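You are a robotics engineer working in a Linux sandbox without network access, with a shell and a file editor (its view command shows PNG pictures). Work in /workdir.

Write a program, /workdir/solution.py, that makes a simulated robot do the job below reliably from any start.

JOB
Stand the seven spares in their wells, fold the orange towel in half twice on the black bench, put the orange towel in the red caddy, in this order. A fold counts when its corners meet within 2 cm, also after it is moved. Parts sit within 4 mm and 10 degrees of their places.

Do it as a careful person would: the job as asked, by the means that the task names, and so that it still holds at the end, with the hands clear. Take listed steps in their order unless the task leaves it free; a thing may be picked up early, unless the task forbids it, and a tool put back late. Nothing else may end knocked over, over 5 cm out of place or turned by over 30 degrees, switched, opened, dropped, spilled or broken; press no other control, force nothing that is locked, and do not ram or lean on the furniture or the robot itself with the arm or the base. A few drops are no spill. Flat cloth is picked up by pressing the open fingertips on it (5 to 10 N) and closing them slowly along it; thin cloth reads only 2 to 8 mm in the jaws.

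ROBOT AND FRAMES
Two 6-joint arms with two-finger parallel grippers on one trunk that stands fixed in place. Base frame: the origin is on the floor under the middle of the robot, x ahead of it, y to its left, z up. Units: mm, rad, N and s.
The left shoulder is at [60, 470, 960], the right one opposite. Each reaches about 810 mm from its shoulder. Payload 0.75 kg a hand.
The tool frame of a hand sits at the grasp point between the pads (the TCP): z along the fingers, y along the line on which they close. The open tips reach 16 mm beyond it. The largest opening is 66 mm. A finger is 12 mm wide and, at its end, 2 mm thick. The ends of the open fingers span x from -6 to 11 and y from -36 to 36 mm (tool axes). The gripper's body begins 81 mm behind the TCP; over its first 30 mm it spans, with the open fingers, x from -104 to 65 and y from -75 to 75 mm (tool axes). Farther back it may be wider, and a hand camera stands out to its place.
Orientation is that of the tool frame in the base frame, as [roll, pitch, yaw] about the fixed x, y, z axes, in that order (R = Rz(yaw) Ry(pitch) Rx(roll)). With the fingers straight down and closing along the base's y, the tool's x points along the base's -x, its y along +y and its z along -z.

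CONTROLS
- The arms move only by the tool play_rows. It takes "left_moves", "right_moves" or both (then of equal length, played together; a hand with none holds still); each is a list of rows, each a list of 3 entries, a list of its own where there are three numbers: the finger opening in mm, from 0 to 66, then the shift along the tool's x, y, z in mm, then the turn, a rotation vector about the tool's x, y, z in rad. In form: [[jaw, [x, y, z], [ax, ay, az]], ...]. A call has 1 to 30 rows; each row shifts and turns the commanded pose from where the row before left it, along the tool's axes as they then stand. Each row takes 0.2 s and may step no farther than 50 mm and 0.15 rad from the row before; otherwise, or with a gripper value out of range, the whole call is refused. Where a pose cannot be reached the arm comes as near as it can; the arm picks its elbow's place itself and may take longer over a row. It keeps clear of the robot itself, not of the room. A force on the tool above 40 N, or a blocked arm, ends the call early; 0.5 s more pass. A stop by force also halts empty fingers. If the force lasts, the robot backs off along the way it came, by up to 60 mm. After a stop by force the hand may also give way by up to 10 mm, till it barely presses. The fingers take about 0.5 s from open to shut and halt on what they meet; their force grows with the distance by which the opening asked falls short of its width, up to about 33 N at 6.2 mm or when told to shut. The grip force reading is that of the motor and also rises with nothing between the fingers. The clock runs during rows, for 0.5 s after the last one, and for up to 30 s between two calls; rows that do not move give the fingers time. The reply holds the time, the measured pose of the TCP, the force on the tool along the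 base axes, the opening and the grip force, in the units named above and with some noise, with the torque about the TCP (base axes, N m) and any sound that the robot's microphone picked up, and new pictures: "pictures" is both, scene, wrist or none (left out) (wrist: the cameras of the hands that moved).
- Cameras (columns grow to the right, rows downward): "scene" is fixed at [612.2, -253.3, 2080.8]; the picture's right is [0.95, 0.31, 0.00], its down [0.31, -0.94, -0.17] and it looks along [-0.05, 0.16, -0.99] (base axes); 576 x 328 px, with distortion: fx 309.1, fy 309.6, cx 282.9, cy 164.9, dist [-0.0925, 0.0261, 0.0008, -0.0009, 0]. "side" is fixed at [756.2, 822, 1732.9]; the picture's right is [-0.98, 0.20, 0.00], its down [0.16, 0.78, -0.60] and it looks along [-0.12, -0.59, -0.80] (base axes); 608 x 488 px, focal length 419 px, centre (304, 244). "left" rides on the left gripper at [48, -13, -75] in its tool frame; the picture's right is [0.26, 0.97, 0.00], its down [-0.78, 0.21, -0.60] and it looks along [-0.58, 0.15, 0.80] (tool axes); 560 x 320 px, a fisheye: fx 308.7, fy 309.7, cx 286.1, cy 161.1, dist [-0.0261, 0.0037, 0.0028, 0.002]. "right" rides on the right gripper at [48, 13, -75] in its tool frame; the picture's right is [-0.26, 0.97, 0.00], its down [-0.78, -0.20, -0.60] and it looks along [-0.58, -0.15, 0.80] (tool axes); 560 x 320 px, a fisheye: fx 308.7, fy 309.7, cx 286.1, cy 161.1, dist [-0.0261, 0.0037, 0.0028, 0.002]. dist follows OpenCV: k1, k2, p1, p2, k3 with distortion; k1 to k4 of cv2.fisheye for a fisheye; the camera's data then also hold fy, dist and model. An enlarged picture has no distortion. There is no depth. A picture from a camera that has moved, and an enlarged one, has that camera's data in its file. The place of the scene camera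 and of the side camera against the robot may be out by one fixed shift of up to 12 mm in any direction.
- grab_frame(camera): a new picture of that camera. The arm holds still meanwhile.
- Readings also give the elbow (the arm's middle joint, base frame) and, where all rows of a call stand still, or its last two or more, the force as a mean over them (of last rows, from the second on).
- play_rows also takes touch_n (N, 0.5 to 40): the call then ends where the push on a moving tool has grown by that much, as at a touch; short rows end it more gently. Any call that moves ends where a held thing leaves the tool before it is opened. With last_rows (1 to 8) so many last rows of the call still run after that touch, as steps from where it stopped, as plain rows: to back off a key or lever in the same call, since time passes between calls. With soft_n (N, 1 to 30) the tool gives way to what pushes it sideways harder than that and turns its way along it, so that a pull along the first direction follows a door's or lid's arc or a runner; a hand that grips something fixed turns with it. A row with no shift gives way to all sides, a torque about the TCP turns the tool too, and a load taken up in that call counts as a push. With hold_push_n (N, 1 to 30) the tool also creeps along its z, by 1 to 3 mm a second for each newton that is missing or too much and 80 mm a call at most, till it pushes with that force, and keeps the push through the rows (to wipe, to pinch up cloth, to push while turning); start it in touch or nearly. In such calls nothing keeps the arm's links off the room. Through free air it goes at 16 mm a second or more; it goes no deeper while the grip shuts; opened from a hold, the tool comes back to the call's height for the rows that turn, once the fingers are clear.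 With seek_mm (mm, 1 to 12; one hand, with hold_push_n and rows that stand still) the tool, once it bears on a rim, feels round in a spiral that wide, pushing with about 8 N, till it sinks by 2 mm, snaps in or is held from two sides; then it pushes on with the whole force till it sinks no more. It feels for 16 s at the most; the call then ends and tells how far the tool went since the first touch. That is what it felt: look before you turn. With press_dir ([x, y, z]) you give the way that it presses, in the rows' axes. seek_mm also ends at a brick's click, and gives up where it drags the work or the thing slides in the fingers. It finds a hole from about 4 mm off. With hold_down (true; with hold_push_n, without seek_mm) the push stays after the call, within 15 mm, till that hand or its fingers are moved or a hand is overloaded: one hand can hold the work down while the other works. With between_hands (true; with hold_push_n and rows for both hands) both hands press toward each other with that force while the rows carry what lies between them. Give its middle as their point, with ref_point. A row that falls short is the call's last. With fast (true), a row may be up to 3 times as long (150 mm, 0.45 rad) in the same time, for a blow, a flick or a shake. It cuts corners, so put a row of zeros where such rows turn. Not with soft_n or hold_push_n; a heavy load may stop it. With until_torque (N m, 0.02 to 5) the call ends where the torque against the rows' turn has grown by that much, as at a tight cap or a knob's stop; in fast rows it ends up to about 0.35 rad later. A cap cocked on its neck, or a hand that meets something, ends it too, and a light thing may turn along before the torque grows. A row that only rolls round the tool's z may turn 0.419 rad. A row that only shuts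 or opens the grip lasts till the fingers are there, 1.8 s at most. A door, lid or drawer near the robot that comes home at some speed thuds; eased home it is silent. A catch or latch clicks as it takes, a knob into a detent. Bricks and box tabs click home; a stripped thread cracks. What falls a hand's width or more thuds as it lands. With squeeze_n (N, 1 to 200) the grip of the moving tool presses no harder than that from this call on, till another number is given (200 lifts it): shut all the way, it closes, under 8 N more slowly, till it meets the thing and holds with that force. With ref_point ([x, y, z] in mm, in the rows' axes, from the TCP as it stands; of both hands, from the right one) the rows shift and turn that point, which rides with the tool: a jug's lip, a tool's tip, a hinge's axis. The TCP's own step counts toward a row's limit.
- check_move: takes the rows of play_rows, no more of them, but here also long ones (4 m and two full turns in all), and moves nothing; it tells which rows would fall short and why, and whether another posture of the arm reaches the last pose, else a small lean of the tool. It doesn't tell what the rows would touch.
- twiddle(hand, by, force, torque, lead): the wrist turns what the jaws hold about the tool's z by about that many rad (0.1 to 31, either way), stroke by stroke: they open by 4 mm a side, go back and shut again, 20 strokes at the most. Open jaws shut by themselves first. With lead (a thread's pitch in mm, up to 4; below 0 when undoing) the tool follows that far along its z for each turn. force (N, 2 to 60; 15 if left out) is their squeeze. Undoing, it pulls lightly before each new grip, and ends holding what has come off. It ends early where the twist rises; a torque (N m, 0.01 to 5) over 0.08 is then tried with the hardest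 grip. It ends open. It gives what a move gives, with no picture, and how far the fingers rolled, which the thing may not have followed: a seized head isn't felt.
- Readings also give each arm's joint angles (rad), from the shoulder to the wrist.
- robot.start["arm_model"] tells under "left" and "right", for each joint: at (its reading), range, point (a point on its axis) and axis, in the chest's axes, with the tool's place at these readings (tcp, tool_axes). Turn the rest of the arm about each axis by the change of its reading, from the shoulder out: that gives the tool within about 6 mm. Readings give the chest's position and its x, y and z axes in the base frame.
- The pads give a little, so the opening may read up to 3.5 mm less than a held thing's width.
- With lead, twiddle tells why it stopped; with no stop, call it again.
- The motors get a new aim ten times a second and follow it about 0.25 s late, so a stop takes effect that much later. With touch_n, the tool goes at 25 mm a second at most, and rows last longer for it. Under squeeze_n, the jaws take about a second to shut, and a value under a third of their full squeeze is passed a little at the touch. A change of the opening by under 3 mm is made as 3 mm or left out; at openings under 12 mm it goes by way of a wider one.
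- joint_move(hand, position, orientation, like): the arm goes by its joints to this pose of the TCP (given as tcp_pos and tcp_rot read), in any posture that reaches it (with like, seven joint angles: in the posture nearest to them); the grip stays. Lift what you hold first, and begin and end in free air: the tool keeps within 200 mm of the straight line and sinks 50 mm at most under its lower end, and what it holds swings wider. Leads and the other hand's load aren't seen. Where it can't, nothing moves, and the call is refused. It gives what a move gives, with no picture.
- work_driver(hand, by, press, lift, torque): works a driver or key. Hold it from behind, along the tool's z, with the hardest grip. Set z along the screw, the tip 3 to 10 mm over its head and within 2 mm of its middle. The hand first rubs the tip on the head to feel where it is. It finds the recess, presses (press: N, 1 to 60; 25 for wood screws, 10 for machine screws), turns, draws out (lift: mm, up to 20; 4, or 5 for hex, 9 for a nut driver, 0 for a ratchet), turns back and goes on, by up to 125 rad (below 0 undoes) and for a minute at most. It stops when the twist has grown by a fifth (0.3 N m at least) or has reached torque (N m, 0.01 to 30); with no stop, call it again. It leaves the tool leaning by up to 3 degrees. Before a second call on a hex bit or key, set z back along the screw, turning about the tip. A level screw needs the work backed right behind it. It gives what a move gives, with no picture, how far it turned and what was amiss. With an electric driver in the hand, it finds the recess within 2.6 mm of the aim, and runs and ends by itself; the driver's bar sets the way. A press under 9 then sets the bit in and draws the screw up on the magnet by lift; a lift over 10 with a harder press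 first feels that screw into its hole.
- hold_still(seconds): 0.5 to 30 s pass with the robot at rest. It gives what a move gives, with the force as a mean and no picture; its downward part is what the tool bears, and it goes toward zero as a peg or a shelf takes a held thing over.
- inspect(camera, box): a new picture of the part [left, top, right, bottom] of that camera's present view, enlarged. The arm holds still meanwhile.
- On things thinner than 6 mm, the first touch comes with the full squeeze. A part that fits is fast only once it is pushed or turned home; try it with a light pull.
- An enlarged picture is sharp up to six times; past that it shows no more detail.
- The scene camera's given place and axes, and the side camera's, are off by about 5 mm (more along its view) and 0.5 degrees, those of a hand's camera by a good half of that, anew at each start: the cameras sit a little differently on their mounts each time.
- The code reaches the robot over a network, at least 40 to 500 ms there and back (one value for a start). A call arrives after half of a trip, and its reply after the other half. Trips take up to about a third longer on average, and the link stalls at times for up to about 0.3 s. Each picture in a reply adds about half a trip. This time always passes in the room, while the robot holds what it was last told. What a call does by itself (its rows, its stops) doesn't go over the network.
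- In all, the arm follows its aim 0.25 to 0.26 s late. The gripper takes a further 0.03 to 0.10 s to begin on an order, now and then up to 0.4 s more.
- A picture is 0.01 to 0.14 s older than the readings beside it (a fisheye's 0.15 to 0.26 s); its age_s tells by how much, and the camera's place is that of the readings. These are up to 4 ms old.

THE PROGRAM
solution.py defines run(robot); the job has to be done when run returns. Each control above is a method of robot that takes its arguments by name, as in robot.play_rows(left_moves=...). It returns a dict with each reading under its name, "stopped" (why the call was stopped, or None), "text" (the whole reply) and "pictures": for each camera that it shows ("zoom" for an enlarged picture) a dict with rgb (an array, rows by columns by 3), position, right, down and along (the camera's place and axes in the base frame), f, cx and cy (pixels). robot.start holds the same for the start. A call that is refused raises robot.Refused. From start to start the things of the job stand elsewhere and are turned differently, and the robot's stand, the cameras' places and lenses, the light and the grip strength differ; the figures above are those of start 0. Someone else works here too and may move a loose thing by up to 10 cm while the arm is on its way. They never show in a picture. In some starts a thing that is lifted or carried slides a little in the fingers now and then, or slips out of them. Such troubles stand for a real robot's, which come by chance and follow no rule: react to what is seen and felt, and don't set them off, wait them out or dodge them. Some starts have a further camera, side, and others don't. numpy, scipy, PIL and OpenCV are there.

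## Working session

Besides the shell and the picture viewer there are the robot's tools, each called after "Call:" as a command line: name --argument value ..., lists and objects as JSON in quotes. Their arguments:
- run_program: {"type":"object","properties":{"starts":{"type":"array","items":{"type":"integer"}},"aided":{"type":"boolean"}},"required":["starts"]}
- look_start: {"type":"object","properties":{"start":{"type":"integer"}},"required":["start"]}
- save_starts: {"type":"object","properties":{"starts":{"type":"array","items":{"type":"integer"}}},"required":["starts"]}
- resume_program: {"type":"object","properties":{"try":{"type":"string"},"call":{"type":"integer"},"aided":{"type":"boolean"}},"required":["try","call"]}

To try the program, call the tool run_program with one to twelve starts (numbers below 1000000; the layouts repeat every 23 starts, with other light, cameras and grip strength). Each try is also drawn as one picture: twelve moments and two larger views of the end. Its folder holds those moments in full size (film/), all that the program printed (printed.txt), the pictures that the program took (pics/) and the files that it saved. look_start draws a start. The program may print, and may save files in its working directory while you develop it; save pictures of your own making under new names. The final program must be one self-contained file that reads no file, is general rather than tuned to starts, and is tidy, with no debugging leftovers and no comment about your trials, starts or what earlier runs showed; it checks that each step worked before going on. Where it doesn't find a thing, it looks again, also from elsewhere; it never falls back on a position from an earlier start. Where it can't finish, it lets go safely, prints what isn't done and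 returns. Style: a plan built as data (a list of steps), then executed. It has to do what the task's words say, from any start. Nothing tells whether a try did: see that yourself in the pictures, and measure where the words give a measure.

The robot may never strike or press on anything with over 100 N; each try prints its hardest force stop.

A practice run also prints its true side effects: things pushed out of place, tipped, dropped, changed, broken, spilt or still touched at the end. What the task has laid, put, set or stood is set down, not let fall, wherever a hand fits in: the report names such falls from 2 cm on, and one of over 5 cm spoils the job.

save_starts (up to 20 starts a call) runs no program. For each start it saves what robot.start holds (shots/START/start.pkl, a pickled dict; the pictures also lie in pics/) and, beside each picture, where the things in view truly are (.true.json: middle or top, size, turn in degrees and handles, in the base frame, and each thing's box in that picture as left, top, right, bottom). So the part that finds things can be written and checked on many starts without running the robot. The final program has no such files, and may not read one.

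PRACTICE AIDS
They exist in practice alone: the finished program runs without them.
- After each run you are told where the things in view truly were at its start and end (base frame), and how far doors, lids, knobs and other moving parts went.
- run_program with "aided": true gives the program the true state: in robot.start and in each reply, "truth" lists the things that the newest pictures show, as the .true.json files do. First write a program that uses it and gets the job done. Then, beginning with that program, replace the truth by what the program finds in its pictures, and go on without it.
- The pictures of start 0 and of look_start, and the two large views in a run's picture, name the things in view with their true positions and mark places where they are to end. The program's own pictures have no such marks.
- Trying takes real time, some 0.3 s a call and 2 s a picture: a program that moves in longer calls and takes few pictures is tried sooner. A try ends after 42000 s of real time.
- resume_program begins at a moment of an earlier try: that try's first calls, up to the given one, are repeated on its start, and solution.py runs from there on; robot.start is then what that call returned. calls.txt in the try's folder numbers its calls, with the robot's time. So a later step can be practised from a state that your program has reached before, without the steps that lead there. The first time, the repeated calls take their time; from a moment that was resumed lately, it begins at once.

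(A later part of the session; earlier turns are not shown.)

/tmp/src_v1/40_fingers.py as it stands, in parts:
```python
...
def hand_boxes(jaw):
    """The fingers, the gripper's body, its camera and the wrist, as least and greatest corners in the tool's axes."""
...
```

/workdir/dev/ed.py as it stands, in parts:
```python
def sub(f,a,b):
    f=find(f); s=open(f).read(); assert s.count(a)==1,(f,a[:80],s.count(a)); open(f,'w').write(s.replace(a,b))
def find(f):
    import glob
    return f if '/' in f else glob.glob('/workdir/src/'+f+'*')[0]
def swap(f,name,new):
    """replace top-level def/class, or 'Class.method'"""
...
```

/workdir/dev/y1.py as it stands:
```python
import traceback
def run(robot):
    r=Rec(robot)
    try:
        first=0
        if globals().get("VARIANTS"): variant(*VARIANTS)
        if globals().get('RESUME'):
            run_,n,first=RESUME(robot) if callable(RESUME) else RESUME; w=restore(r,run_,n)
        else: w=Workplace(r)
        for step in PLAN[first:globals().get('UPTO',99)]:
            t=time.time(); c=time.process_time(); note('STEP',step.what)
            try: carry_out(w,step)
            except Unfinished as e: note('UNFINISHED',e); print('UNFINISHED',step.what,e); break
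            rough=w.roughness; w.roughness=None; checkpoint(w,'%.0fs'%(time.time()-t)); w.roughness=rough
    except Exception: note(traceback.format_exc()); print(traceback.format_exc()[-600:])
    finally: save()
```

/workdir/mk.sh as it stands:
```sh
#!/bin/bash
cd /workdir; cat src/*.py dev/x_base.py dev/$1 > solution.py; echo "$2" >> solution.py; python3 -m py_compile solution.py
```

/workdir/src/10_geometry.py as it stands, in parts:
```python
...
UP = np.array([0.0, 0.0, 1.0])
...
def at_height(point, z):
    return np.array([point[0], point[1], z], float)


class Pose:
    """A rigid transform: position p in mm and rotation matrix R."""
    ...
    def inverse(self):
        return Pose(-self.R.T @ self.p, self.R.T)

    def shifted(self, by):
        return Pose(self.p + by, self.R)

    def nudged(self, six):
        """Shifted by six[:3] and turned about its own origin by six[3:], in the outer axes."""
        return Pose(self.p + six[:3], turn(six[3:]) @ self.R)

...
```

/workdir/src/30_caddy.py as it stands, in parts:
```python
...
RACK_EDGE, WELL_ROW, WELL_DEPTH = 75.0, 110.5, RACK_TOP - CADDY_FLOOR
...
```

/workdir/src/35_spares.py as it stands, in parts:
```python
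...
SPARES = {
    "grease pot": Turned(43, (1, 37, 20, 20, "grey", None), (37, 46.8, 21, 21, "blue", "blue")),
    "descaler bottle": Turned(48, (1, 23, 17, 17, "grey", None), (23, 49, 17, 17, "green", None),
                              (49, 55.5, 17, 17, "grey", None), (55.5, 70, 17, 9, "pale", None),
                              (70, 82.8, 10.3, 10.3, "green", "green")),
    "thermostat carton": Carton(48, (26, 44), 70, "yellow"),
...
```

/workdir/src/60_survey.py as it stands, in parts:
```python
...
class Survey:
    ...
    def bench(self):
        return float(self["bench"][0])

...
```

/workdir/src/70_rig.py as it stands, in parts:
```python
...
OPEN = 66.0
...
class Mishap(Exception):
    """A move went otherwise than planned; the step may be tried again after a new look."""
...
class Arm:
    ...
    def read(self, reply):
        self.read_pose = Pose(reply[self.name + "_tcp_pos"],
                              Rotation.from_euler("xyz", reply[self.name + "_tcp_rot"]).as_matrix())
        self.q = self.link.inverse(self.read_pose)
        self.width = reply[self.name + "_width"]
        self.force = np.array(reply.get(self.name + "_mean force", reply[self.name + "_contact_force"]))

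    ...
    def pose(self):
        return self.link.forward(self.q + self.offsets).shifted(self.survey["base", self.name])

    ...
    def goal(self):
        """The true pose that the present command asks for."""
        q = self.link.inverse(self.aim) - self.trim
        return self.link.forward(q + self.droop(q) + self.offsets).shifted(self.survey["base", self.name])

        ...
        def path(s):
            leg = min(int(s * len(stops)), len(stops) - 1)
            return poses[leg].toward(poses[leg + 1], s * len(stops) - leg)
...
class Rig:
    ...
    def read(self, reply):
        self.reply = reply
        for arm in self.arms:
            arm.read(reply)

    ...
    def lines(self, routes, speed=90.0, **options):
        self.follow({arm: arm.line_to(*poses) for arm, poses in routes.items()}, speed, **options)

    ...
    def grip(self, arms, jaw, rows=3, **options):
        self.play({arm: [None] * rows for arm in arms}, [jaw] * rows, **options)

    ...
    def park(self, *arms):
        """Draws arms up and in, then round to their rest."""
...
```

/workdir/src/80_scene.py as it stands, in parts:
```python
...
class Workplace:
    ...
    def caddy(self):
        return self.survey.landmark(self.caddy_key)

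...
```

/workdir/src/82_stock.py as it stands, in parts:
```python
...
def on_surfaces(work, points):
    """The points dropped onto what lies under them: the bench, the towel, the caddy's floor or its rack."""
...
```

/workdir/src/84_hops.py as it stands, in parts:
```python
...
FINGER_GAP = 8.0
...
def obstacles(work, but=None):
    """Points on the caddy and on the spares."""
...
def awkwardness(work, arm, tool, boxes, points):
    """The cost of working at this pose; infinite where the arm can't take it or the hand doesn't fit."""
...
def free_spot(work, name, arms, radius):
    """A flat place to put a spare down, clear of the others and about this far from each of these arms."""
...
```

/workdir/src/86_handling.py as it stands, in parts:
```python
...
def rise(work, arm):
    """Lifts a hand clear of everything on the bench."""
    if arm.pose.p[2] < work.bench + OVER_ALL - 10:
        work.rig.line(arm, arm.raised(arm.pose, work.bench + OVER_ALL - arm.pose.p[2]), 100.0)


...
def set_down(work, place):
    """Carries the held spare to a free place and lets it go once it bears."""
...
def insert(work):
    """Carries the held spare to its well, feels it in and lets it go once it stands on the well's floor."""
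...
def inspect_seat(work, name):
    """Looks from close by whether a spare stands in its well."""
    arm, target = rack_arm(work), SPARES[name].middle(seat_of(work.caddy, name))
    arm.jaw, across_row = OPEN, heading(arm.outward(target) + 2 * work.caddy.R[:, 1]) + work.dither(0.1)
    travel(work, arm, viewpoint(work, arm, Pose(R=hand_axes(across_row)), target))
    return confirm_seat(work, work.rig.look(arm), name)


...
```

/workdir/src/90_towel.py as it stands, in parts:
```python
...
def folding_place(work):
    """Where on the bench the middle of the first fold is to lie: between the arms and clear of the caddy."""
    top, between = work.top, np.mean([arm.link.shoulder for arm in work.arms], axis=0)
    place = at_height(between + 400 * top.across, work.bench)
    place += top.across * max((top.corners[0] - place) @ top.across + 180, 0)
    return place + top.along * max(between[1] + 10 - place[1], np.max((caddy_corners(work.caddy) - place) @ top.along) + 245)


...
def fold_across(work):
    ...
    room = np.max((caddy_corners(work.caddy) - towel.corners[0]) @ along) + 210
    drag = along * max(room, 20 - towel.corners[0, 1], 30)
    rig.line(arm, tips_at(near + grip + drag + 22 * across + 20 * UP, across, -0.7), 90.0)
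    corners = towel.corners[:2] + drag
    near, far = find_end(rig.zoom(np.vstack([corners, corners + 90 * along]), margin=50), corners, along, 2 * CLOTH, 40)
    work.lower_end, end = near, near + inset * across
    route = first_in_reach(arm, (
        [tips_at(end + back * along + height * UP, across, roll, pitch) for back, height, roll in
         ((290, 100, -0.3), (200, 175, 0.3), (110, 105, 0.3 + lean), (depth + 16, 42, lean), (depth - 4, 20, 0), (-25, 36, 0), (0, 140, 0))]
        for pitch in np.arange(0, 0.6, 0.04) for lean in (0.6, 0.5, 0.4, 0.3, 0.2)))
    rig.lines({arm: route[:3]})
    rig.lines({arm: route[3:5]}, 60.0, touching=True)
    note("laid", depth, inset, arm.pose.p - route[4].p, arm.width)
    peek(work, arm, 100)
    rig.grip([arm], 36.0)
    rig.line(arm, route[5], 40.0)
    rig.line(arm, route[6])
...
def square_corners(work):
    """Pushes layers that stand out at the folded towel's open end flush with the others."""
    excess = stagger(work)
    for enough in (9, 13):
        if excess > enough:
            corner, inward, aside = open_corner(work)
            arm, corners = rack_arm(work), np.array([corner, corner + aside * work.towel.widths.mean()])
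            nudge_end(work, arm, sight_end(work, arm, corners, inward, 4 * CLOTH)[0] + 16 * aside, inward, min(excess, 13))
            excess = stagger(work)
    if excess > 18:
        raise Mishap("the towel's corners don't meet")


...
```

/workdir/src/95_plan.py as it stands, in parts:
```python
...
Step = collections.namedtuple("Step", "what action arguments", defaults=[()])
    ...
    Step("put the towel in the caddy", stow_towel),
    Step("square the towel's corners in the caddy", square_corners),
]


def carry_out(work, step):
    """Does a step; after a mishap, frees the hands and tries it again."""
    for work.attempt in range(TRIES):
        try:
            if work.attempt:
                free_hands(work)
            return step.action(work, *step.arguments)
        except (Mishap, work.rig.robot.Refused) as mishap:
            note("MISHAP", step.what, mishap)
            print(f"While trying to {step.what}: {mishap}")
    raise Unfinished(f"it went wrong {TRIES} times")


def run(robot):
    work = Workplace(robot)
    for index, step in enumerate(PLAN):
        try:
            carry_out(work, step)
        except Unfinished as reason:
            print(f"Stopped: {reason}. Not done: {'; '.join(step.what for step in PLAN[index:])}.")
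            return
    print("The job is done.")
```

View /workdir/view/a.png

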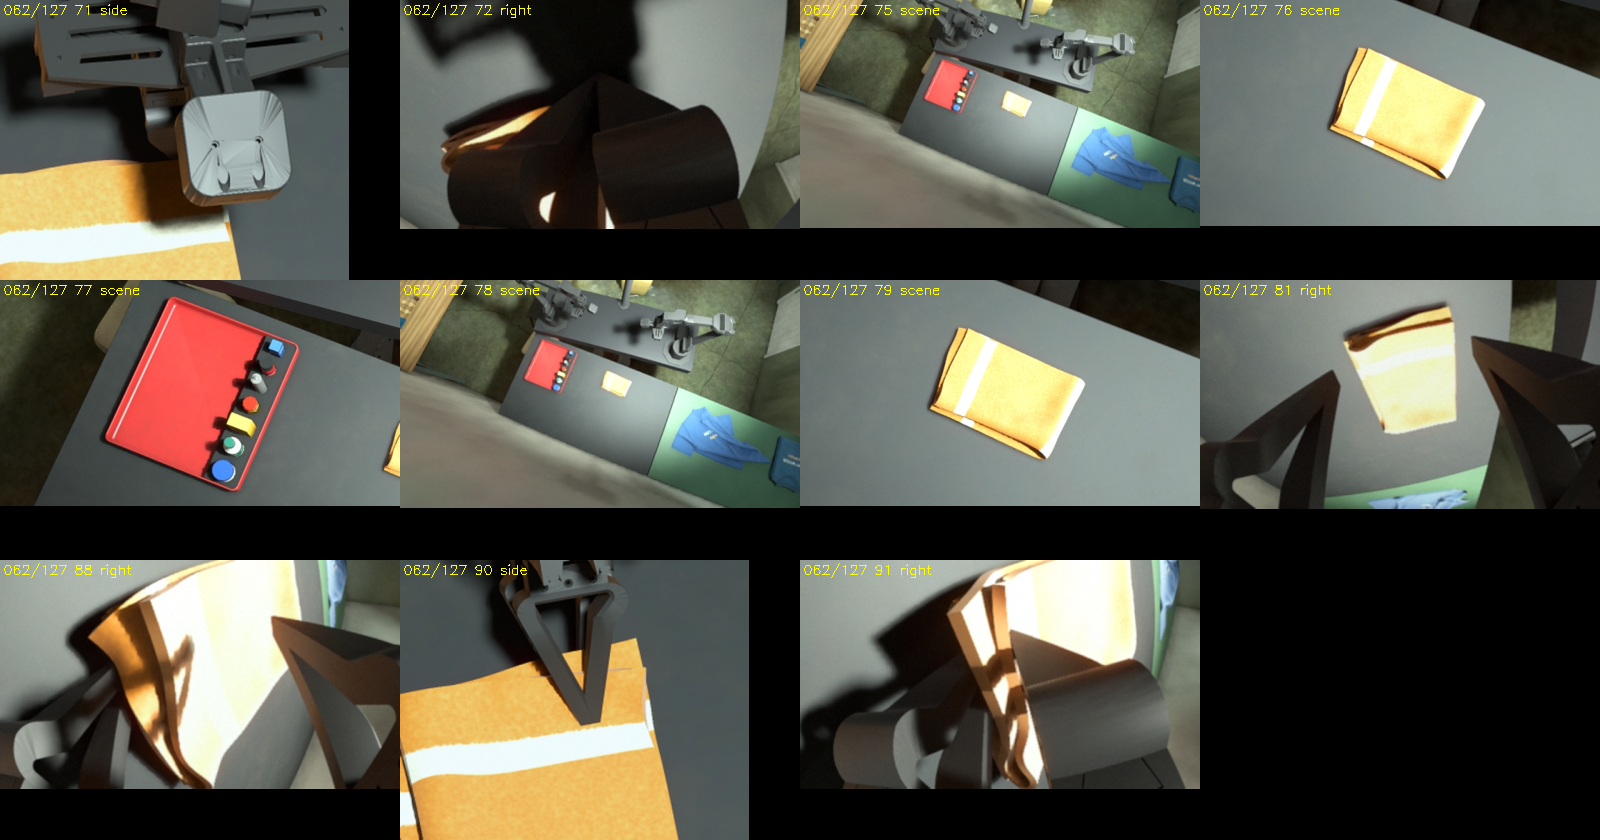

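```bash
cd /workdir && cat src/86_handling.py
```

```text
# ---------------------------------------------------------------- handling the spares

OVER_ALL = 135.0  # height of the grasp point at which the fingertips pass over any spare


def nearest_twin(shape, pose, like):
    """Of the poses in which the spare looks the same, the one turned most like another."""
    if shape.round:
        local = pose.R.T @ like.R
        return pose * Pose(R=about_z(math.atan2(local[1, 0] - local[0, 1], local[0, 0] + local[1, 1])))
    return max(twins(shape, pose), key=lambda twin: np.trace(twin.R.T @ like.R))


def travel(work, arm, tool):
    """Takes the hand over everything in its way to a pose, so high that a held spare could slide without touching."""
    rig, boxes, start = work.rig, hand_boxes(arm.width), arm.goal
    rig.park(*[other for other in rig.arms if other is not arm])
    points, lowest, sweeps = obstacles(work, work.held and work.hop.name), work.bench + OVER_ALL, [(boxes, 0, 20)]
    if work.held:
        shape, lowest = SPARES[work.hop.name], min(start.p[2], tool.p[2])
        load, slide = work.held(shape.spots[0]), shape.top(start * work.held) - start.p[2] + 16
        sweeps.append((np.array([[load.min(axis=0), load.max(axis=0)]]), slide, 6))
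    for height in lowest + np.arange(0, 200, 8):
        ends = [arm.raised(end, max(height - end.p[2], 0)) for end in (start, tool)]
        poses = [arm.from_polar(polar) for polar in np.linspace(arm.polar(ends[0]), arm.polar(ends[1]), 30)]
        if all(clearance(work, arm, pose.shifted(-UP * drop), body, points) > room
               for body, drop, room in sweeps for pose in poses):
            break
    speed, sinks = 110.0 if work.held else 200.0, ends[1].p[2] > tool.p[2] + 3
    if ends[0].p[2] > start.p[2] + 3:
        rig.line(arm, ends[0], speed, rest=0)
    rig.swing(arm, ends[1] if sinks else tool, speed, rest=0 if sinks else 2)
    if sinks:
        rig.line(arm, tool, 0.7 * speed, rest=2)


def rise(work, arm):
    """Lifts a hand clear of everything on the bench."""
    if arm.pose.p[2] < work.bench + OVER_ALL - 10:
        work.rig.line(arm, arm.raised(arm.pose, work.bench + OVER_ALL - arm.pose.p[2]), 100.0)


def viewpoint(work, arm, tool, target):
    """A pose above all spares, turned about like the tool, from which the hand's camera sees the target well."""
    boxes, points = hand_boxes(OPEN), obstacles(work)
    facing = heading(np.cross(tool.R[:, 1], UP))
    pitch = np.clip(math.asin(tool.R[:, 2] @ level(facing)), -0.4, 0.4)
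    for facing, pitch in ((facing, pitch), (facing, pitch - 0.25), (heading(arm.outward(target)), 0.0),
                          (heading(arm.outward(target)), 0.55)):
        R = hand_axes(facing, level(facing) * pitch)
        camera, sight = R @ (arm.mount.p * [1, 0, 1]), R @ [-0.4, 0, 1]
        pose = Pose(target - camera + sight * (work.bench + OVER_ALL + camera[2] - target[2]) / sight[2], R)
        if arm.ease(pose) > 0 and clearance(work, arm, pose, boxes, points) > 10:
            break
    return pose


def sight_spare(work, arm, name, reach):
    """Looks with the hand's camera for a spare round the place where it is expected; returns its fit or None."""
    pose = work.spares[name]
    best = recognise(work, work.rig.look(arm), name, places_near(work, SPARES[name].middle(work.spares[name]), reach))
    tag(what="sight", name=name, fit=best and (best.pose.p, best.pose.R))
    note("sight", name, best and (best.likeness, best.share, work.spares[name].minus(pose) * [1, 1, 1, 57, 57, 57]))
    return best


def check_hold(work, view):
    """Finds how the spare sits in the fingers, in which it may have slid, and marks what it hides of the picture."""
    tool, shape, whole = work.hop.arm.pose, SPARES[work.hop.name], copy.copy(view)
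    whole.hidden = None

    def slid(slide, tilt):
        anchor = (tool * Pose(R=turn([0, tilt, 0])) * work.held).shifted(-UP * slide)
        freedom = carried(anchor.p - tool.p) @ in_axes(tool.R) @ np.diag([2.0, 1.5, 1.5, 0.015, 0.035, 0.03])
        return fit_spare(whole, shape, anchor, freedom)

    fits = [slid(slide, tilt) for slide in (0, 6, 12, 19, 26, 33, -6, -12) for tilt in (0, -0.12, 0.12)]
    if not likeliest(fits, 0.38):
        fits += [slid(slide, tilt) for slide in (0, 7) for tilt in np.arange(-1.5, 1.6, 0.15)]
    best = likeliest(fits, max(1.2 * fits[0].likeness + 0.02, LIKELY)) or fits[0]
    note("hold", fits.index(best), best.likeness, best.share, (tool.inverse() * best.pose).minus(work.held) * [1, 1, 1, 57, 57, 57])
    tag(what="held", name=work.hop.name, fit=(best.pose.p, best.pose.R))
    if best.likeness > LIKELY:
        work.held = tool.inverse() * best.pose
    hide_behind(view, shape, best.pose)


def sight_grasp(work):
    """Looks at the spare that is to be taken and returns the hand's pose for that."""
    _, arm, name, grasp, start, _ = work.hop
    if not sight_spare(work, arm, name, 24):
        give_up_place(work, name, f"the {name} isn't where it was seen")
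    tool = work.spares[name] * grasp
    if length(tool.minus(start * grasp) * [1, 1, 1, 50, 50, 50]) > 20 or arm.ease(tool) < -0.06:
        raise Mishap(f"the {name} lies otherwise than it seemed")
    return tool


def just_over(work, tool):
    """The pose over a grasp at which the fingertips clear the spare."""
    name = work.hop.name
    return work.hop.arm.raised(tool, SPARES[name].top(work.spares[name]) + 28 - tool.p[2])


def pick_up(work, hop):
    """Looks at the spare from close by, takes it and lifts it a little."""
    rig, arm, name, shape = work.rig, hop.arm, hop.name, SPARES[hop.name]
    work.hop, work.spares[name], arm.jaw = hop, hop.start, jaw_for(shape, hop.grasp)
    travel(work, arm, viewpoint(work, arm, hop.start * hop.grasp, shape.middle(hop.start)))
    tool = sight_grasp(work)
    travel(work, arm, just_over(work, tool))
    if tool.R[2, 0] > -0.25:
        tool = sight_grasp(work)
    rig.follow({arm: arm.swing_to(just_over(work, tool), tool)}, 60.0)
    rig.settle({arm: tool}, 2.0, 2)
    note("at", arm.pose.minus(tool) * [1, 1, 1, 57, 57, 57])
    work.handled.add(name)
    rig.grip([arm], 0.0, squeeze_n=25 if shape.round else 14)
    note("shut", arm.width, rig.reply[arm.name + "_grasp_force"], arm.pose.minus(tool) * [1, 1, 1, 57, 57, 57])
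    if not 2 < arm.width < width_in(shape, hop.grasp) + 4:
        give_up_place(work, name, f"the fingers missed the {name}")
    grasp = work.spares[name].inverse() * arm.pose
    square = Pose(R=about_z(0 if shape.round else -wrap(heading(grasp.R[:, 1]), math.pi / 2)))
    work.held, arm.least_width = (square * grasp).inverse(), min(0.5 * arm.width, 12)
    work.held.p[1] -= work.held(UP * grasp.p[2])[1]
    rig.line(arm, arm.raised(tool, 32), 80.0, rest=2)
    check_hold(work, rig.look(arm))


def let_go(work):
    """Opens the fingers round a spare that rests, and lifts them clear of it."""
    rig, arm, name, shape = work.rig, work.hop.arm, work.hop.name, SPARES[work.hop.name]
    work.spares[name], work.held, tool = arm.pose * work.held, None, arm.pose
    rig.grip([arm], jaw_for(shape, work.hop.grasp), 2)
    rig.line(arm, just_over(work, tool), 70.0, rest=0)
    travel(work, arm, viewpoint(work, arm, tool, shape.middle(work.spares[name])))


def misplacement(work, place):
    """How far the held spare is from this pose."""
    return (work.hop.arm.pose * work.held).minus(place)


def carry_over(work, place, height):
    """Takes the held spare to this height over a place and looks whether it can be put there as it is held."""
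    arm, name = work.hop.arm, work.hop.name
    travel(work, arm, arm.raised(place * work.held.inverse(), height))
    view = work.rig.look(arm)
    check_hold(work, view)
    tool = place * work.held.inverse()
    if arm.ease(tool) < -0.06 or clearance(work, arm, tool, hand_boxes(arm.width), obstacles(work, name)) < -4:
        raise Mishap(f"the {name} slid in the fingers")
    return view


def steer(work, place, height, speed):
    """Moves the held spare to a height over a place."""
    arm = work.hop.arm
    foot = (arm.goal * work.held).nudged(-misplacement(work, place)).shifted(UP * height)
    work.rig.line(arm, foot * work.held.inverse(), speed, rest=2)
    note("steer", height, misplacement(work, place) * [1, 1, 1, 57, 57, 57], arm.force)


def inch(work, aside, drop):
    """Lowers the held spare and swings its foot aside from the wrist, whose joints stick least."""
    arm, goal = work.hop.arm, work.hop.arm.goal
    wrist = Pose(goal(-UP * arm.link.hand))
    lever = goal(work.held.p) - wrist.p
    swing = np.cross(UP, aside) / lever[2]
    pose = wrist * Pose(R=turn(swing)) * wrist.inverse() * goal
    work.rig.line(arm, pose.shifted(-UP * (drop + np.cross(swing, lever)[2])), 30.0, rest=0, touching=True)


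def feel_in(work, place):
    """Lowers the held spare in small steps, keeping it over a well; tells whether its foot passed the rim."""
    arm, free = work.hop.arm, work.hop.arm.force[2]
    for step in range(14):
        error = misplacement(work, place)[:3]
        note("inch", error, arm.force)
        if error[2] < WELL_DEPTH - 5:
            return True
        if arm.force[2] > free + 5:
            return False
        aligned = length(error[:2]) < 0.7 + 0.1 * step or abs(error[2] - WELL_DEPTH - 1) > 3.5
        inch(work, -0.8 * at_height(error, 0) * (error[2] > WELL_DEPTH - 2), 2.5 * aligned)
    return False


def set_down(work, place):
    """Carries the held spare to a free place and lets it go once it bears."""
    rig, arm, name = work.rig, work.hop.arm, work.hop.name
    carry_over(work, place, 30)
    steer(work, place, 6, 50.0)
    rig.press(arm, 2.5, 7)
    note("down", misplacement(work, place) * [1, 1, 1, 57, 57, 57], arm.force)
    let_go(work)
    fit = sight_spare(work, arm, name, 70)
    if not fit or abs(fit.pose.R[2, 2] - place.R[2, 2]) > 0.5:
        work.bad_spots.append(place.p)


def sight_well(work, view, near):
    """The held spare's pose in its well, as this picture shows the rack."""
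    fit = Fit(view, caddy_edges, work.caddy, work.survey.freedom(view, work.caddy.p, work.caddy_key, loose(1, 1, 0.5)))
    tag(caddy=(fit.pose.p, fit.pose.R))
    note("well", fit.score, fit.share, fit.strain, fit.pose(well_mouth(work.hop.name)) - work.caddy(well_mouth(work.hop.name)))
    if fit.score < 0.2:
        raise Mishap("the caddy isn't where it was seen")
    return nearest_twin(SPARES[work.hop.name], seat_of(fit.pose, work.hop.name), near)


def insert(work):
    """Carries the held spare to its well, feels it in and lets it go once it stands on the well's floor."""
    rig, arm, name = work.rig, work.hop.arm, work.hop.name
    place = sight_well(work, carry_over(work, work.hop.goal, WELL_DEPTH + 26), work.hop.goal)
    for attempt in range(12):
        steer(work, place, WELL_DEPTH + 8, 40.0)
        view = rig.look(arm)
        check_hold(work, view)
        place = sight_well(work, view, place)
        if feel_in(work, place.shifted(0.7 * math.sqrt(max(attempt - 1, 0)) * level(2.4 * attempt))):
            inch(work, np.zeros(3), misplacement(work, place)[2] - 8)
            rig.press(arm, 3, 7)
            if misplacement(work, place)[2] > 3:
                check_hold(work, rig.look(arm))
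            note("in", attempt, misplacement(work, place) * [1, 1, 1, 57, 57, 57], arm.force)
            if misplacement(work, place)[2] < 5 + attempt / 4:
                let_go(work)
                confirm_seat(work, rig.look(arm), name)
                return
        rig.line(arm, arm.pose.shifted(UP * (WELL_DEPTH + 18 - misplacement(work, place)[2])), 50.0)
    raise Mishap(f"the {name} didn't go into its well")


def confirm_seat(work, view, name):
    """Notes whether a picture shows the spare upright and all the way down in its well."""
    seat = seat_of(work.caddy, name)
    for other in work.seated - {name}:
        if length(work.spares[other].p - view.pose.p) < length(seat.p - view.pose.p):
            hide_behind(view, SPARES[other], work.spares[other])
    fit, *proud = [fit_spare(view, SPARES[name].in_well(), seat.shifted(UP * height), loose(1.5, 1.5, 1.5, 0.025, 0.04), 0.25)
                   for height in (0, 14, WELL_DEPTH)]
    good = likeliest([fit, *proud], 1.1 * LIKELY) is fit and fit.strain < 4.5
    tag(what="seat", name=name, fit=(fit.pose.p, fit.pose.R))
    note("seat", name, good, fit.likeness, fit.share, fit.strain, fit.pose.minus(seat) * [1, 1, 1, 57, 57, 57])
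    if good:
        work.seated.add(name)
        work.spares[name] = seat
    else:
        work.seated.discard(name)
    return good


def inspect_seat(work, name):
    """Looks from close by whether a spare stands in its well."""
    arm, target = rack_arm(work), SPARES[name].middle(seat_of(work.caddy, name))
    arm.jaw, across_row = OPEN, heading(arm.outward(target) + 2 * work.caddy.R[:, 1]) + work.dither(0.1)
    travel(work, arm, viewpoint(work, arm, Pose(R=hand_axes(across_row)), target))
    return confirm_seat(work, work.rig.look(arm), name)


def free_hands(work):
    """Puts a held spare down, opens the hands and lifts them clear."""
    if work.held and work.hop.arm.least_width:
        _, arm, name, _, start, _ = work.hop
        spot, boxes, points = free_spot(work, name, [arm], 450), hand_boxes(OPEN), obstacles(work, name)
        place = Pose(spot.p + start.p - on_surfaces(work, start.p), start.R)
        turned = [place.nudged(np.append(np.zeros(5), angle)) for angle in np.radians(range(0, 360, 15))]
        set_down(work, min(turned, key=lambda pose: awkwardness(work, arm, pose * work.held.inverse(), boxes, points)))
    work.held = None
    for arm in work.arms:
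        if arm.jaw < arm.width + 3:
            work.rig.grip([arm], min(max(arm.width + 2 * FINGER_GAP, 30), OPEN), 2)
        rise(work, arm)


def seat_spare(work, name):
    """Brings a spare to its well, by as many carries as that takes; a neighbour that is in the way goes first."""
    for _ in range(8):
        if name in work.seated:
            return
        take_stock(work)
        seat = seat_of(work.caddy, name)
        if name in work.handled and length(work.spares.get(name, seat).p - seat.p) < 30 and inspect_seat(work, name):
            return
        if name not in work.spares:
            search_from_hands(work, name)
        apart = {other: length(pose.p - work.spares[name].p) for other, pose in work.spares.items()}
        queue = [other for other in sorted(apart, key=apart.get) if apart[other] < 150 and other not in work.seated]
        hop = next(filter(None, (next_hop(work, other) for other in queue)), None)
        if not hop:
            give_up_place(work, name, f"no hand can get at the {name}")
        note("HOP", hop.name, hop.arm.name, hop.cost, hop.start, hop.goal, hop.grasp)
        pick_up(work, hop)
        if length(hop.goal.p - seat_of(work.caddy, hop.name).p) < 1:
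            insert(work)
        else:
            set_down(work, hop.goal)
    raise Mishap(f"the {name} isn't in its well yet")


def check_seats(work):
    """Looks at each well, and seats a spare again that doesn't stand in it."""
    check_caddy(work)
    amiss = [name for name in SPARES if not inspect_seat(work, name)]
    for name in amiss:
        seat_spare(work, name)
    if amiss and work.attempt < 4:
        raise Mishap(f"the {' and the '.join(amiss)} had to be seated again")
```

```bash
cd /workdir && sed -n 1,150p src/70_rig.py; cat dev/ed.py dev/sm.py
```

```text
# ---------------------------------------------------------------- moving and looking

HANDS = ("left", "right")
OPEN = 66.0
FINGERS_DOWN = np.diag([-1.0, 1.0, -1.0])


class Unfinished(Exception):
    """A step can't be completed."""


class Mishap(Exception):
    """A move went otherwise than planned; the step may be tried again after a new look."""


def hand_axes(facing, lean=(0.0, 0.0, 0.0)):
    """Fingers down with the camera looking along the heading facing, then leaned so that the tips swing along lean."""
    return turn(np.cross(lean, UP)) @ about_z(facing) @ FINGERS_DOWN


class Arm:
    """One arm's state. Poses are true ones, save aim, which is the pose last commanded."""

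    def __init__(self, name, link, survey):
        self.name, self.link, self.survey = name, link, survey
        self.jaw, self.aim, self.trim = OPEN, None, np.zeros(6)
        self.least_width = None  # the opening under which what it holds is lost
        self.sag = np.array([0.011, 0.055, 0.009])
        self.doubt = np.diag([0, 0, 0, 0, 0, 0, 0.003, 0.015, 0.002]) ** 2

    def read(self, reply):
        self.read_pose = Pose(reply[self.name + "_tcp_pos"],
                              Rotation.from_euler("xyz", reply[self.name + "_tcp_rot"]).as_matrix())
        self.q = self.link.inverse(self.read_pose)
        self.width = reply[self.name + "_width"]
        self.force = np.array(reply.get(self.name + "_mean force", reply[self.name + "_contact_force"]))

    @property
    def offsets(self):
        return self.survey["joints", self.name]

    @property
    def pose(self):
        return self.link.forward(self.q + self.offsets).shifted(self.survey["base", self.name])

    def joints_for(self, pose):
        """What the joints read when the tool truly stands at this pose."""
        return self.link.inverse(pose.shifted(-self.survey["base", self.name])) - self.offsets

    def loads(self, q):
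        """How far each of the sag's terms lets the joints hang below their command."""
        loads = np.zeros((6, 3))
        loads[1, :2] = 1.0, length((self.link.chain(q)[1][4] - self.link.shoulder)[:2]) / 1000 - 0.4
        loads[2, 2] = math.sin(q[1] + q[2])
        return loads

    def stiction(self, q):
        """By how much each joint trails its command, in rad; the shoulder's friction grows with its load."""
        return np.array([4, max(11 + 30 * self.loads(q)[1, 1], 6), 5, 1.5, 1.5, 3.5]) / 1000

    def droop(self, q):
        return self.loads(q) @ self.sag

    def command(self, pose):
        q = self.joints_for(pose)
        return q - self.droop(q)

    @property
    def goal(self):
        """The true pose that the present command asks for."""
        q = self.link.inverse(self.aim) - self.trim
        return self.link.forward(q + self.droop(q) + self.offsets).shifted(self.survey["base", self.name])

    def row(self, q, jaw):
        """The row that takes the command to these joint angles and this opening; None keeps either as it is."""
        step = np.zeros(6) if q is None else (self.aim.inverse() * self.link.forward(q)).minus(Pose())
        step /= max(1, length(step[:3]) / 49, length(step[3:]) / 0.145)
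        self.aim = self.aim * Pose().nudged(step)
        if jaw is not None:
            self.jaw, self.least_width = float(np.clip(jaw, 0, OPEN)), None
        return [self.jaw, np.round(step[:3], 4).tolist(), np.round(step[3:], 6).tolist()]

    def forget_aim(self):
        """Guesses the command from the readings, after the robot has changed it by itself."""
        self.aim, self.trim = self.link.forward(self.q - self.droop(self.q)), np.zeros(6)
        self.doubt = block_diag(np.diag([12, 12, 12, 0.025, 0.025, 0.025]) ** 2, self.doubt[6:, 6:])

    def forget_depth(self, way):
        """Guesses from the readings how far the robot has moved the command along this way in order to press."""
        self.aim = self.aim.shifted(way * ((self.pose.p - self.goal.p) @ way))
        self.doubt[:3, :3] += np.outer(way, way) * 8 ** 2 + np.eye(3)

    def learn_aim(self):
        """With the hand at rest in free air, corrects the command and the sag by the readings."""
        q = self.link.inverse(self.aim) - self.trim
        jacobian = self.link.jacobian(q)
        slope = np.column_stack([np.eye(6), jacobian @ self.loads(q)])
        noise = jacobian * (0.004 + 0.5 * (self.stiction(q) - np.abs(self.trim)))
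        gain = self.doubt @ slope.T @ np.linalg.inv(slope @ self.doubt @ slope.T + noise @ noise.T)
        step = gain @ jacobian @ (self.q - q - self.droop(q))
        self.aim, self.sag = self.aim.nudged(step[:6]), self.sag + step[6:]
        self.doubt = self.doubt - gain @ slope @ self.doubt

    def bearing_down(self, force):
        """The options under which the hand keeps pushing straight down."""
        return {"hold_push_n": force, "press_dir": (-self.aim.R[2]).tolist()}

    def ease(self, *poses):
        return min(self.link.ease(pose) for pose in poses)

    def radius(self, points):
        return np.linalg.norm((np.asarray(points) - self.link.shoulder)[..., :2], axis=-1)

    def outward(self, point):
        return unit(at_height(np.asarray(point) - self.link.shoulder, 0))

    def polar(self, pose):
        """A pose as bearing, radius and height round the waist, with the hand's lean and spin against that bearing."""
        away = pose.p - self.link.shoulder
        R = about_z(-heading(away)) @ pose.R
        axis = np.cross(-UP, R[:, 2])
        swing = unit(axis) * math.atan2(length(axis), -R[2, 2])
        return np.array([heading(away), length(away[:2]), pose.p[2], swing[0], swing[1],
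                         heading(-(turn(-swing) @ R)[:, 0])])

    def from_polar(self, polar):
        bearing, radius, z, swing_x, swing_y, spin = polar
        return Pose(at_height(self.link.shoulder + radius * level(bearing), z),
                    about_z(bearing) @ turn([swing_x, swing_y, 0]) @ about_z(spin) @ FINGERS_DOWN)

    def line_to(self, *stops):
        poses = [self.goal, *stops]

        def path(s):
            leg = min(int(s * len(stops)), len(stops) - 1)
            return poses[leg].toward(poses[leg + 1], s * len(stops) - leg)
        return path

    def swing_to(self, *stops):
        polars = np.array([self.polar(pose) for pose in (self.goal, *stops)])
        return lambda s: self.from_polar([np.interp(s * len(stops), range(len(polars)), part) for part in polars.T])

    def raised(self, pose, by):
        """The pose lifted, and drawn in as far as the arm's reach asks."""
        pose = pose.shifted(UP * by)
        wrist = pose.p - self.link.hand * pose.R[:, 2] - self.link.shoulder
        excess = length(wrist[:2]) - math.sqrt((self.link.span - 10) ** 2 - wrist[2] ** 2)
        return pose.shifted(-max(excess, 0) * unit(at_height(wrist, 0)))

    def rest_pose(self):
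def sub(f,a,b):
    f=find(f); s=open(f).read(); assert s.count(a)==1,(f,a[:80],s.count(a)); open(f,'w').write(s.replace(a,b))
def find(f):
    import glob
    return f if '/' in f else glob.glob('/workdir/src/'+f+'*')[0]
def swap(f,name,new):
    """replace top-level def/class, or 'Class.method'"""
    import ast
    f=find(f); s=open(f).read(); body=ast.parse(s).body
    for part in name.split('.'):
        node=[n for n in body if getattr(n,'name',None)==part][0]; body=node.body
    L=s.split('\n'); a=min([node.lineno]+[d.lineno for d in node.decorator_list])-1; b=node.end_lineno
    if not new:
        while b<len(L)-1 and not L[b].strip(): b+=1
    open(f,'w').write('\n'.join(L[:a]+(new.rstrip('\n').lstrip('\n').split('\n') if new else [])+L[b:]))
from lib import *
# summary of a batch
run=int(sys.argv[1])
for s in starts(run):
    d=rundir(run,s)
    if not os.path.exists(d+'/notes.txt'): print(s,'NO NOTES'); continue
    N=open(d+'/notes.txt').read().split('\n'); out=[]; last=None; g=[]
    for l in N:
        if ' TRUE ' in l: v=list(map(int,l.split('gaps (')[1][:-1].split())); last=max(v[:2]) if max(v)>300 else max(v)
        if ' STEP ' in l: step=l
        if 'CHECKPOINT' in l and 'towel' in step and 'find' not in step: g.append('%s@%s'%(last,l.split()[2]))
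        if 'MISHAP' in l or 'UNFINI' in l or 'Error' in l: out.append(re.sub(r'MISHAP |stand the | in its well|the ','',l)[:90])
    print(s,'L%d'%(s%23),' '.join(g),'|','; '.join(out[:int(sys.argv[2]) if sys.argv[2:] else 6]),len(out))
```

```bash
cd /workdir && for d in $(ls -d runs/0[45]* runs/06* | awk -F_ '!s[$1]++'); do echo "$d: $(sed -n '/^def fold_across/,/^def in_caddy/p' $d/solution.py | grep -E 'drag|along, across|across =' | tr -s ' ' | md5sum | cut -c1-4)"; done | awk '!s[$2]++' | while read d h; do echo "== $d"; sed -n '/^def fold_across/,/^def /p' ${d%:}/solution.py | grep -E 'drag|along, across|across =|along =' | tr -s ' ' | cut -c1-150; done
```

```text
== runs/040_start57:
 towel, along, across = work.towel, work.towel.along, work.towel.across
 work.hem = np.ptp(border_and_stripe(view, towel.corners[3], -along, across, 2 * CLOTH))
 drag = along * max(room, 20 - towel.corners[0, 1], 30)
 rig.line(arm, tips_at(near + grip + drag + 8 * across + 20 * UP, across, -0.7), 90.0)
 corners = towel.corners[:2] + drag
== runs/046_start115:
 towel, along, across = work.towel, work.towel.along, work.towel.across
 work.hem = np.ptp(border_and_stripe(view, towel.corners[3], -along, across, 2 * CLOTH))
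 drag = along * max(room, 20 - towel.corners[0, 1], 30)
 rig.line(arm, tips_at(near + grip + drag + 22 * across + 20 * UP, across, -0.7), 90.0)
 corners = towel.corners[:2] + drag
```

```bash
cd /workdir && for d in runs/060_* runs/061*; do echo "== $d"; sed -n '/STEP fold the towel in half across/,/STEP square/p' $d/notes.txt | grep -E "towel \[|end scene|TRUE|dragged" | tr -s ' ' | cut -d' ' -f2- | cut -c1-110; done
```

```text
== runs/060_start121
towel [ 320.2 -168.3 449.8 -177.3 481.7 222.9 352.2 232.1] 401.60 [130. 129.9] 0.00
TRUE ((322 -165 6) (323 -163 1) (356 232 1) (351 233 6)) 0.52 gaps (2 5 396 399 398 397)
end scene [321.6 26.8 447. 1.8] [-13.6 7.4 -17.8 -8.6]
towel [311. 17.1 450.6 4.1 484.4 195.6 352.4 222.1] 201.81 [139.6 134.7] 116.00
TRUE ((317 32 6) (321 28 1) (313 35 17) (311 20 13)) 0.27 gaps (6 15 11 13 5 13)
== runs/060_start122
towel [ 327.6 -163.4 460.2 -166. 474.7 235.7 345.7 240. ] 402.92 [132.6 129.1] 0.00
TRUE ((330 -160 6) (335 -159 1) (348 238 1) (345 238 6)) 0.52 gaps (5 3 397 398 398 397)
end scene [322.8 28. 450.3 9. ] [-12.2 8.2 -17.3 -8.2]
towel [312.2 22. 453.7 11. 479.5 202.8 346.3 226.2] 200.25 [141.6 135.2] 188.00
TRUE ((318 29 6) (325 26 1) (313 35 17) (310 22 12)) 0.28 gaps (8 13 15 11 8 16)
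== runs/060_start125
towel [ 350.1 -142.7 476.9 -130. 442. 272.6 308.4 258.4] 403.67 [127.4 134.4] 0.00
TRUE ((353 -139 7) (354 -138 1) (315 259 1) (311 258 7)) 0.53 gaps (1 4 399 399 400 398)
end scene [314.4 29. 442.6 23.4] [-19.8 4.7 -18.4 -13.7]
towel [310.5 22. 445.5 25.4 448.2 222.5 314.1 229.2] 202.17 [134.9 134.2] 8.00
TRUE ((312 32 7) (315 30 1) (312 37 18) (314 21 14)) 0.27 gaps (4 16 8 11 5 9)
== runs/060_start127
towel [ 315.4 -178.1 445.5 -187.8 482.1 208.1 356.3 221.6] 399.65 [130.5 126.5] 0.00
TRUE ((323 -177 6) (330 -177 2) (364 215 2) (362 220 7)) 0.50 gaps (7 5 393 399 394 398)
end scene [314.7 25.2 433.5 -2.3] [-19.9 6.2 -31.3 -11.6]
towel [298.1 12.4 437.6 0.9 488.2 184.7 354.1 220.8] 203.23 [137.7 138.8] 16.00
TRUE ((316 30 6) (323 24 2) (308 33 17) (304 16 12)) 0.27 gaps (9 17 17 18 9 21)
== runs/060_start129
towel [ 347.4 -147.4 477.2 -135.3 443.6 265.8 314.1 257. ] 404.09 [130.3 129.8] 0.00
TRUE ((349 -138 7) (352 -134 1) (312 262 1) (310 260 7)) 0.50 gaps (5 3 398 400 402 396)
end scene [308.8 32.3 438.8 26. ] [-24. 4. -23.8 -14.3]
towel [295.3 31. 442.1 26.9 446.3 224.1 309.9 236.9] 201.76 [146.9 136.8] 116.00
TRUE ((304 43 7) (307 45 1) (301 45 18) (297 37 13)) 0.28 gaps (4 9 6 9 4 13)
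towel [295.8 30.8 442. 27.1 446.3 224.1 309.3 237. ] 201.78 [146.3 137.4] 76.00
TRUE ((304 43 7) (307 45 1) (301 45 18) (297 37 13)) 0.28 gaps (4 9 6 9 4 13)
== runs/060_start131
towel [ 321.4 -182.7 449.8 -191.9 479.2 209.6 345.7 220.1] 403.00 [128.7 133.9] 0.00
TRUE ((332 -182 7) (336 -183 1) (368 215 1) (358 216 7)) 0.52 gaps (4 10 399 399 399 400)
end scene [324.6 27.9 453.6 2.7] [-10.3 8.3 -9.7 -7.6]
towel [317.6 15.7 455.7 9.3 483.4 201.7 351.6 224.7] 203.07 [137.4 133.7] 0.00
TRUE ((332 28 7) (336 24 1) (331 34 19) (327 17 14)) 0.27 gaps (6 17 11 12 6 11)
== runs/060_start133
towel [ 321.6 -174.5 450.5 -185.4 480.9 217.1 346.6 228.4] 403.65 [129.4 134.8] 0.00
TRUE ((323 -170 7) (325 -169 1) (357 228 1) (353 228 7)) 0.51 gaps (2 4 398 399 399 398)
end scene [321.1 26.2 449.3 -3.4] [-13.9 6.7 -14.5 -12. ]
towel [312.2 14.2 453. 7. 482. 196.8 350.4 218.5] 199.88 [140. 133.4] 24.00
TRUE ((320 30 6) (322 27 1) (315 35 17) (315 18 13)) 0.28 gaps (4 17 11 13 7 11)
== runs/060_start5
towel [ 321.3 -175.3 455.5 -182.1 481.8 218.6 351.8 226.6] 402.30 [134.4 130.2] 12.00
TRUE ((329 -175 6) (334 -174 1) (358 222 1) (355 223 6)) 0.51 gaps (5 3 397 399 398 398)
end scene [327.7 21. 456.9 4.8] [ -7.4 1.5 -12.4 -7.9]
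towel [314.1 16.2 459.2 6. 484.3 197.8 353.1 222.6] 201.64 [144.9 133.4] 140.00
TRUE ((326 24 6) (333 19 1) (318 32 16) (314 18 12)) 0.28 gaps (9 15 20 13 11 19)
towel [314.1 16.6 459.1 5.3 484.2 197.8 353.1 222.5] 201.80 [145. 133.3] 152.00
TRUE ((326 24 6) (333 19 1) (318 32 16) (314 18 12)) 0.28 gaps (9 15 20 13 11 19)
== runs/060_start50
towel [ 334.1 -145.3 464.2 -140.9 454.7 259.5 326.8 258.8] 402.30 [130.2 127.8] 100.00
TRUE ((336 -142 6) (344 -140 1) (335 255 1) (332 257 7)) 0.51 gaps (8 4 395 399 397 397)
end scene [316. 28.4 447. 14.3] [-14.5 6. -13.7 -12.5]
towel [311. 13.1 446.8 20.2 458.5 211.1 332. 223.6] 201.33 [134.7 127.1] 0.00
TRUE ((315 31 6) (324 27 1) (313 34 18) (316 15 13)) 0.27 gaps (10 19 13 16 4 14)
== runs/061_start127
towel [ 312.9 -179.6 443.6 -190. 486.7 209.7 356.4 221.1] 402.55 [131. 130.7] 4.00
TRUE ((322 -179 7) (326 -176 2) (362 219 2) (359 218 7)) 0.52 gaps (5 3 397 399 400 395)
dragged 3
end scene [322.1 24.4 440. -0.7] [-12.2 5.5 -25. -9.3]
towel [316. 14.9 446.6 2. 488.6 192. 355.8 216.8] 200.09 [130.4 135.1] 40.00
TRUE ((323 26 7) (328 24 2) (321 28 22) (324 12 20)) 0.26 gaps (5 16 8 14 3 13)
```

```bash
cd /workdir && python3 - <<'E'
import sys; sys.path.insert(0,'dev')
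from ed import *
sub('90','(depth + 16, 42, lean), (depth - 4, 20, 0)','(depth + 20, 42, lean), (depth + 3, 20, 0)')
E
grep -hE "MISHAP.*towel|UNFINISHED" runs/*/notes.txt | cut -d' ' -f2- | sort | uniq -c | sort -rn | cut -c1-150; ls runs | wc -l; grep -l "STEP put the towel" runs/*/notes.txt | wc -l;  grep -l "STEP fold the towel in half along" runs/*/notes.txt | wc -l; python3 dev/sm.py 60 2>/dev/null || (cd dev; python3 sm.py 60)
```

```text
     19 MISHAP put the towel in the caddy the towel is out of the right arm's reach
      9 MISHAP fold the towel in half along its length the towel isn't where it was seen
      8 UNFINISHED it went wrong 1 times
      4 UNFINISHED it went wrong 6 times
      4 UNFINISHED it went wrong 5 times
      3 UNFINISHED the towel isn't folded
      3 UNFINISHED the towel doesn't lie in half
      3 MISHAP fold the towel in half across the towel's ends don't meet
      2 UNFINISHED it went wrong 10 times
      2 MISHAP fold the towel in half along its length the right hand has no hold of the towel
      1 UNFINISHED the towel doesn't lie flat
      1 UNFINISHED the red caddy was not found
      1 UNFINISHED no hand can get at the anode rod
      1 UNFINISHED it went wrong 2 times
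      1 MISHAP put the towel in the caddy the towel doesn't lie folded in the caddy
      1 MISHAP fold the towel in half along its length the left hand has no hold of the towel
114
20
29
5 L5 5@775 | [544] check that all spares stand in their wells lamp carton lies otherwise than it seemed; [571] check that all spares stand in their wells lamp carton lies otherwise than it seemed; [598] check that all spares stand in their wells lamp carton lies otherwise than it seemed; [802] fold towel in half across towel's ends don't meet; [806] UNFINISHED towel doesn't lie in half 5
50 L4 8@544 19@571 16@584 20@616 18@651 |  0
121 L6 5@575 15@602 13@615 | [618] UNFINISHED towel isn't folded 1
122 L7 5@670 16@697 16@699 13@731 10@744 | [68] grease pot left hand lost its hold; [99] grease pot grease pot lies otherwise than it seemed 2
125 L10 4@544 16@571 10@584 13@616 13@651 |  0
127 L12 7@543 21@570 18@583 | [588] put towel in caddy towel is out of right arm's reach; [596] put towel in caddy towel is out of right arm's reach; [604] put towel in caddy towel is out of right arm's reach; [612] put towel in caddy towel is out of right arm's reach; [620] put towel in caddy towel is out of right arm's reach; [620] UNFINISHED it went wrong 5 times 6
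129 L14 5@569 | [596] fold towel in half across towel's ends don't meet; [600] UNFINISHED towel doesn't lie in half 2
131 L16 10@514 17@541 10@554 | [559] put towel in caddy towel is out of right arm's reach; [567] put towel in caddy towel is out of right arm's reach; [575] put towel in caddy towel is out of right arm's reach; [583] put towel in caddy towel is out of right arm's reach; [591] put towel in caddy towel is out of right arm's reach; [591] UNFINISHED it went wrong 5 times 6
133 L18 4@521 17@548 17@561 | [566] put towel in caddy towel is out of right arm's reach; [574] put towel in caddy towel is out of right arm's reach; [582] put towel in caddy towel is out of right arm's reach; [590] put towel in caddy towel is out of right arm's reach; [598] put towel in caddy towel is out of right arm's reach; [598] UNFINISHED it went wrong 5 times 6
```

```bash
cd /workdir && python3 - <<'E'
import sys; sys.path.insert(0,'dev')
from ed import *
swap('86','free_hands','''
def lay_aside(work):
    """Puts the held spare down on a free spot, the way up that it was taken."""
    _, arm, name, _, start, _ = work.hop
    spot, boxes, points = free_spot(work, name, [arm], 450), hand_boxes(OPEN), obstacles(work, name)
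    place = Pose(spot.p + start.p - on_surfaces(work, start.p), start.R)
    turned = [place.nudged(np.append(np.zeros(5), angle)) for angle in np.radians(range(0, 360, 15))]
    set_down(work, min(turned, key=lambda pose: awkwardness(work, arm, pose * work.held.inverse(), boxes, points)))
''')
s=open(find('86')).read().rstrip('\n')+'''


def look_over(work):
    """Looks whether the spares still stand in their wells, and draws the arms back."""
    amiss = [name for name in SPARES if not inspect_seat(work, name)]
    work.rig.park(*work.arms)
    if amiss:
        raise Mishap(f"the {' and the '.join(amiss)} can't be seen in the well")


'''
open(find('86'),'w').write(s)
sub('90','if excess > 18:','if excess > 19:')
s=open(find('90')).read().rstrip('\n')+'''


def lower_towel(work, arms):
    """Brings the hands that hold the towel down to the caddy's floor, if they are over it, or else to the free bench."""
    middle = np.mean([arm.pose.p for arm in arms], axis=0)
    drop = middle[2] - work.bench - 50
    aside = at_height(folding_place(work) - middle, 0) * (work.caddy.inverse()(middle)[1] > RACK_EDGE - 40)
    if drop > 20:
        work.rig.lines({arm: [arm.goal.shifted(aside), arm.goal.shifted(aside - UP * drop)] for arm in arms}, touching=True)


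'''
open(find('90'),'w').write(s)
sub('95','''    Step("square the towel's corners in the caddy", square_corners),
]
''','''    Step("square the towel's corners in the caddy", square_corners),
    Step("check that the spares still stand in their wells", look_over),
]


def free_hands(work):
    """Puts down what is held, opens the hands and lifts them clear."""
    holding = [arm for arm in work.arms if arm.least_width]
    if holding and work.held:
        lay_aside(work)
    elif holding:
        lower_towel(work, holding)
    work.held = None
    for arm in work.arms:
        if arm.jaw < arm.width + 3:
            work.rig.grip([arm], min(max(arm.width + 2 * FINGER_GAP, 30), OPEN), 2)
    for arm in work.arms:
        rise(work, arm)
''')
sub('95','''        except Unfinished as reason:
''','''        except Unfinished as reason:
            with contextlib.suppress(Unfinished, Mishap, robot.Refused):
                free_hands(work)
                work.rig.park(*work.rig.arms)
''')
E
grep -n "def bench" -A8 src/60_survey.py; grep -n "RACK_EDGE" src/30_caddy.py | head -2; grep -n "CADDY_HALF =" src/*.py; grep -n "CADDY_HALF," src/30*.py | head -2
```

```text
39:    def bench(self):
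40-        return float(self["bench"][0])
41-
42-    def new_landmark(self, pose, sigma=30.0):
43-        """Registers a thing that stands on the bench and returns its key."""
44-        if "bench" not in self.blocks:
45-            self.declare("bench", [pose.p[2]], [60.0])
46-        key = ("landmark", len(self.blocks))
47-        self.declare(key, [pose.p[0], pose.p[1], heading(pose.R[:, 0])], [sigma, sigma, 0.2])
6:RACK_EDGE, WELL_ROW, WELL_DEPTH = 75.0, 110.5, RACK_TOP - CADDY_FLOOR
34:    edges.append(line_edge([-158, RACK_EDGE, RACK_TOP], [158, RACK_EDGE, RACK_TOP], 8))
src/30_caddy.py:4:CADDY_HALF = np.array([170.0, 150.0])
```

```bash
cd /workdir && ./mk.sh y1.py "TRIES=6"
```

```text
(no output)
```

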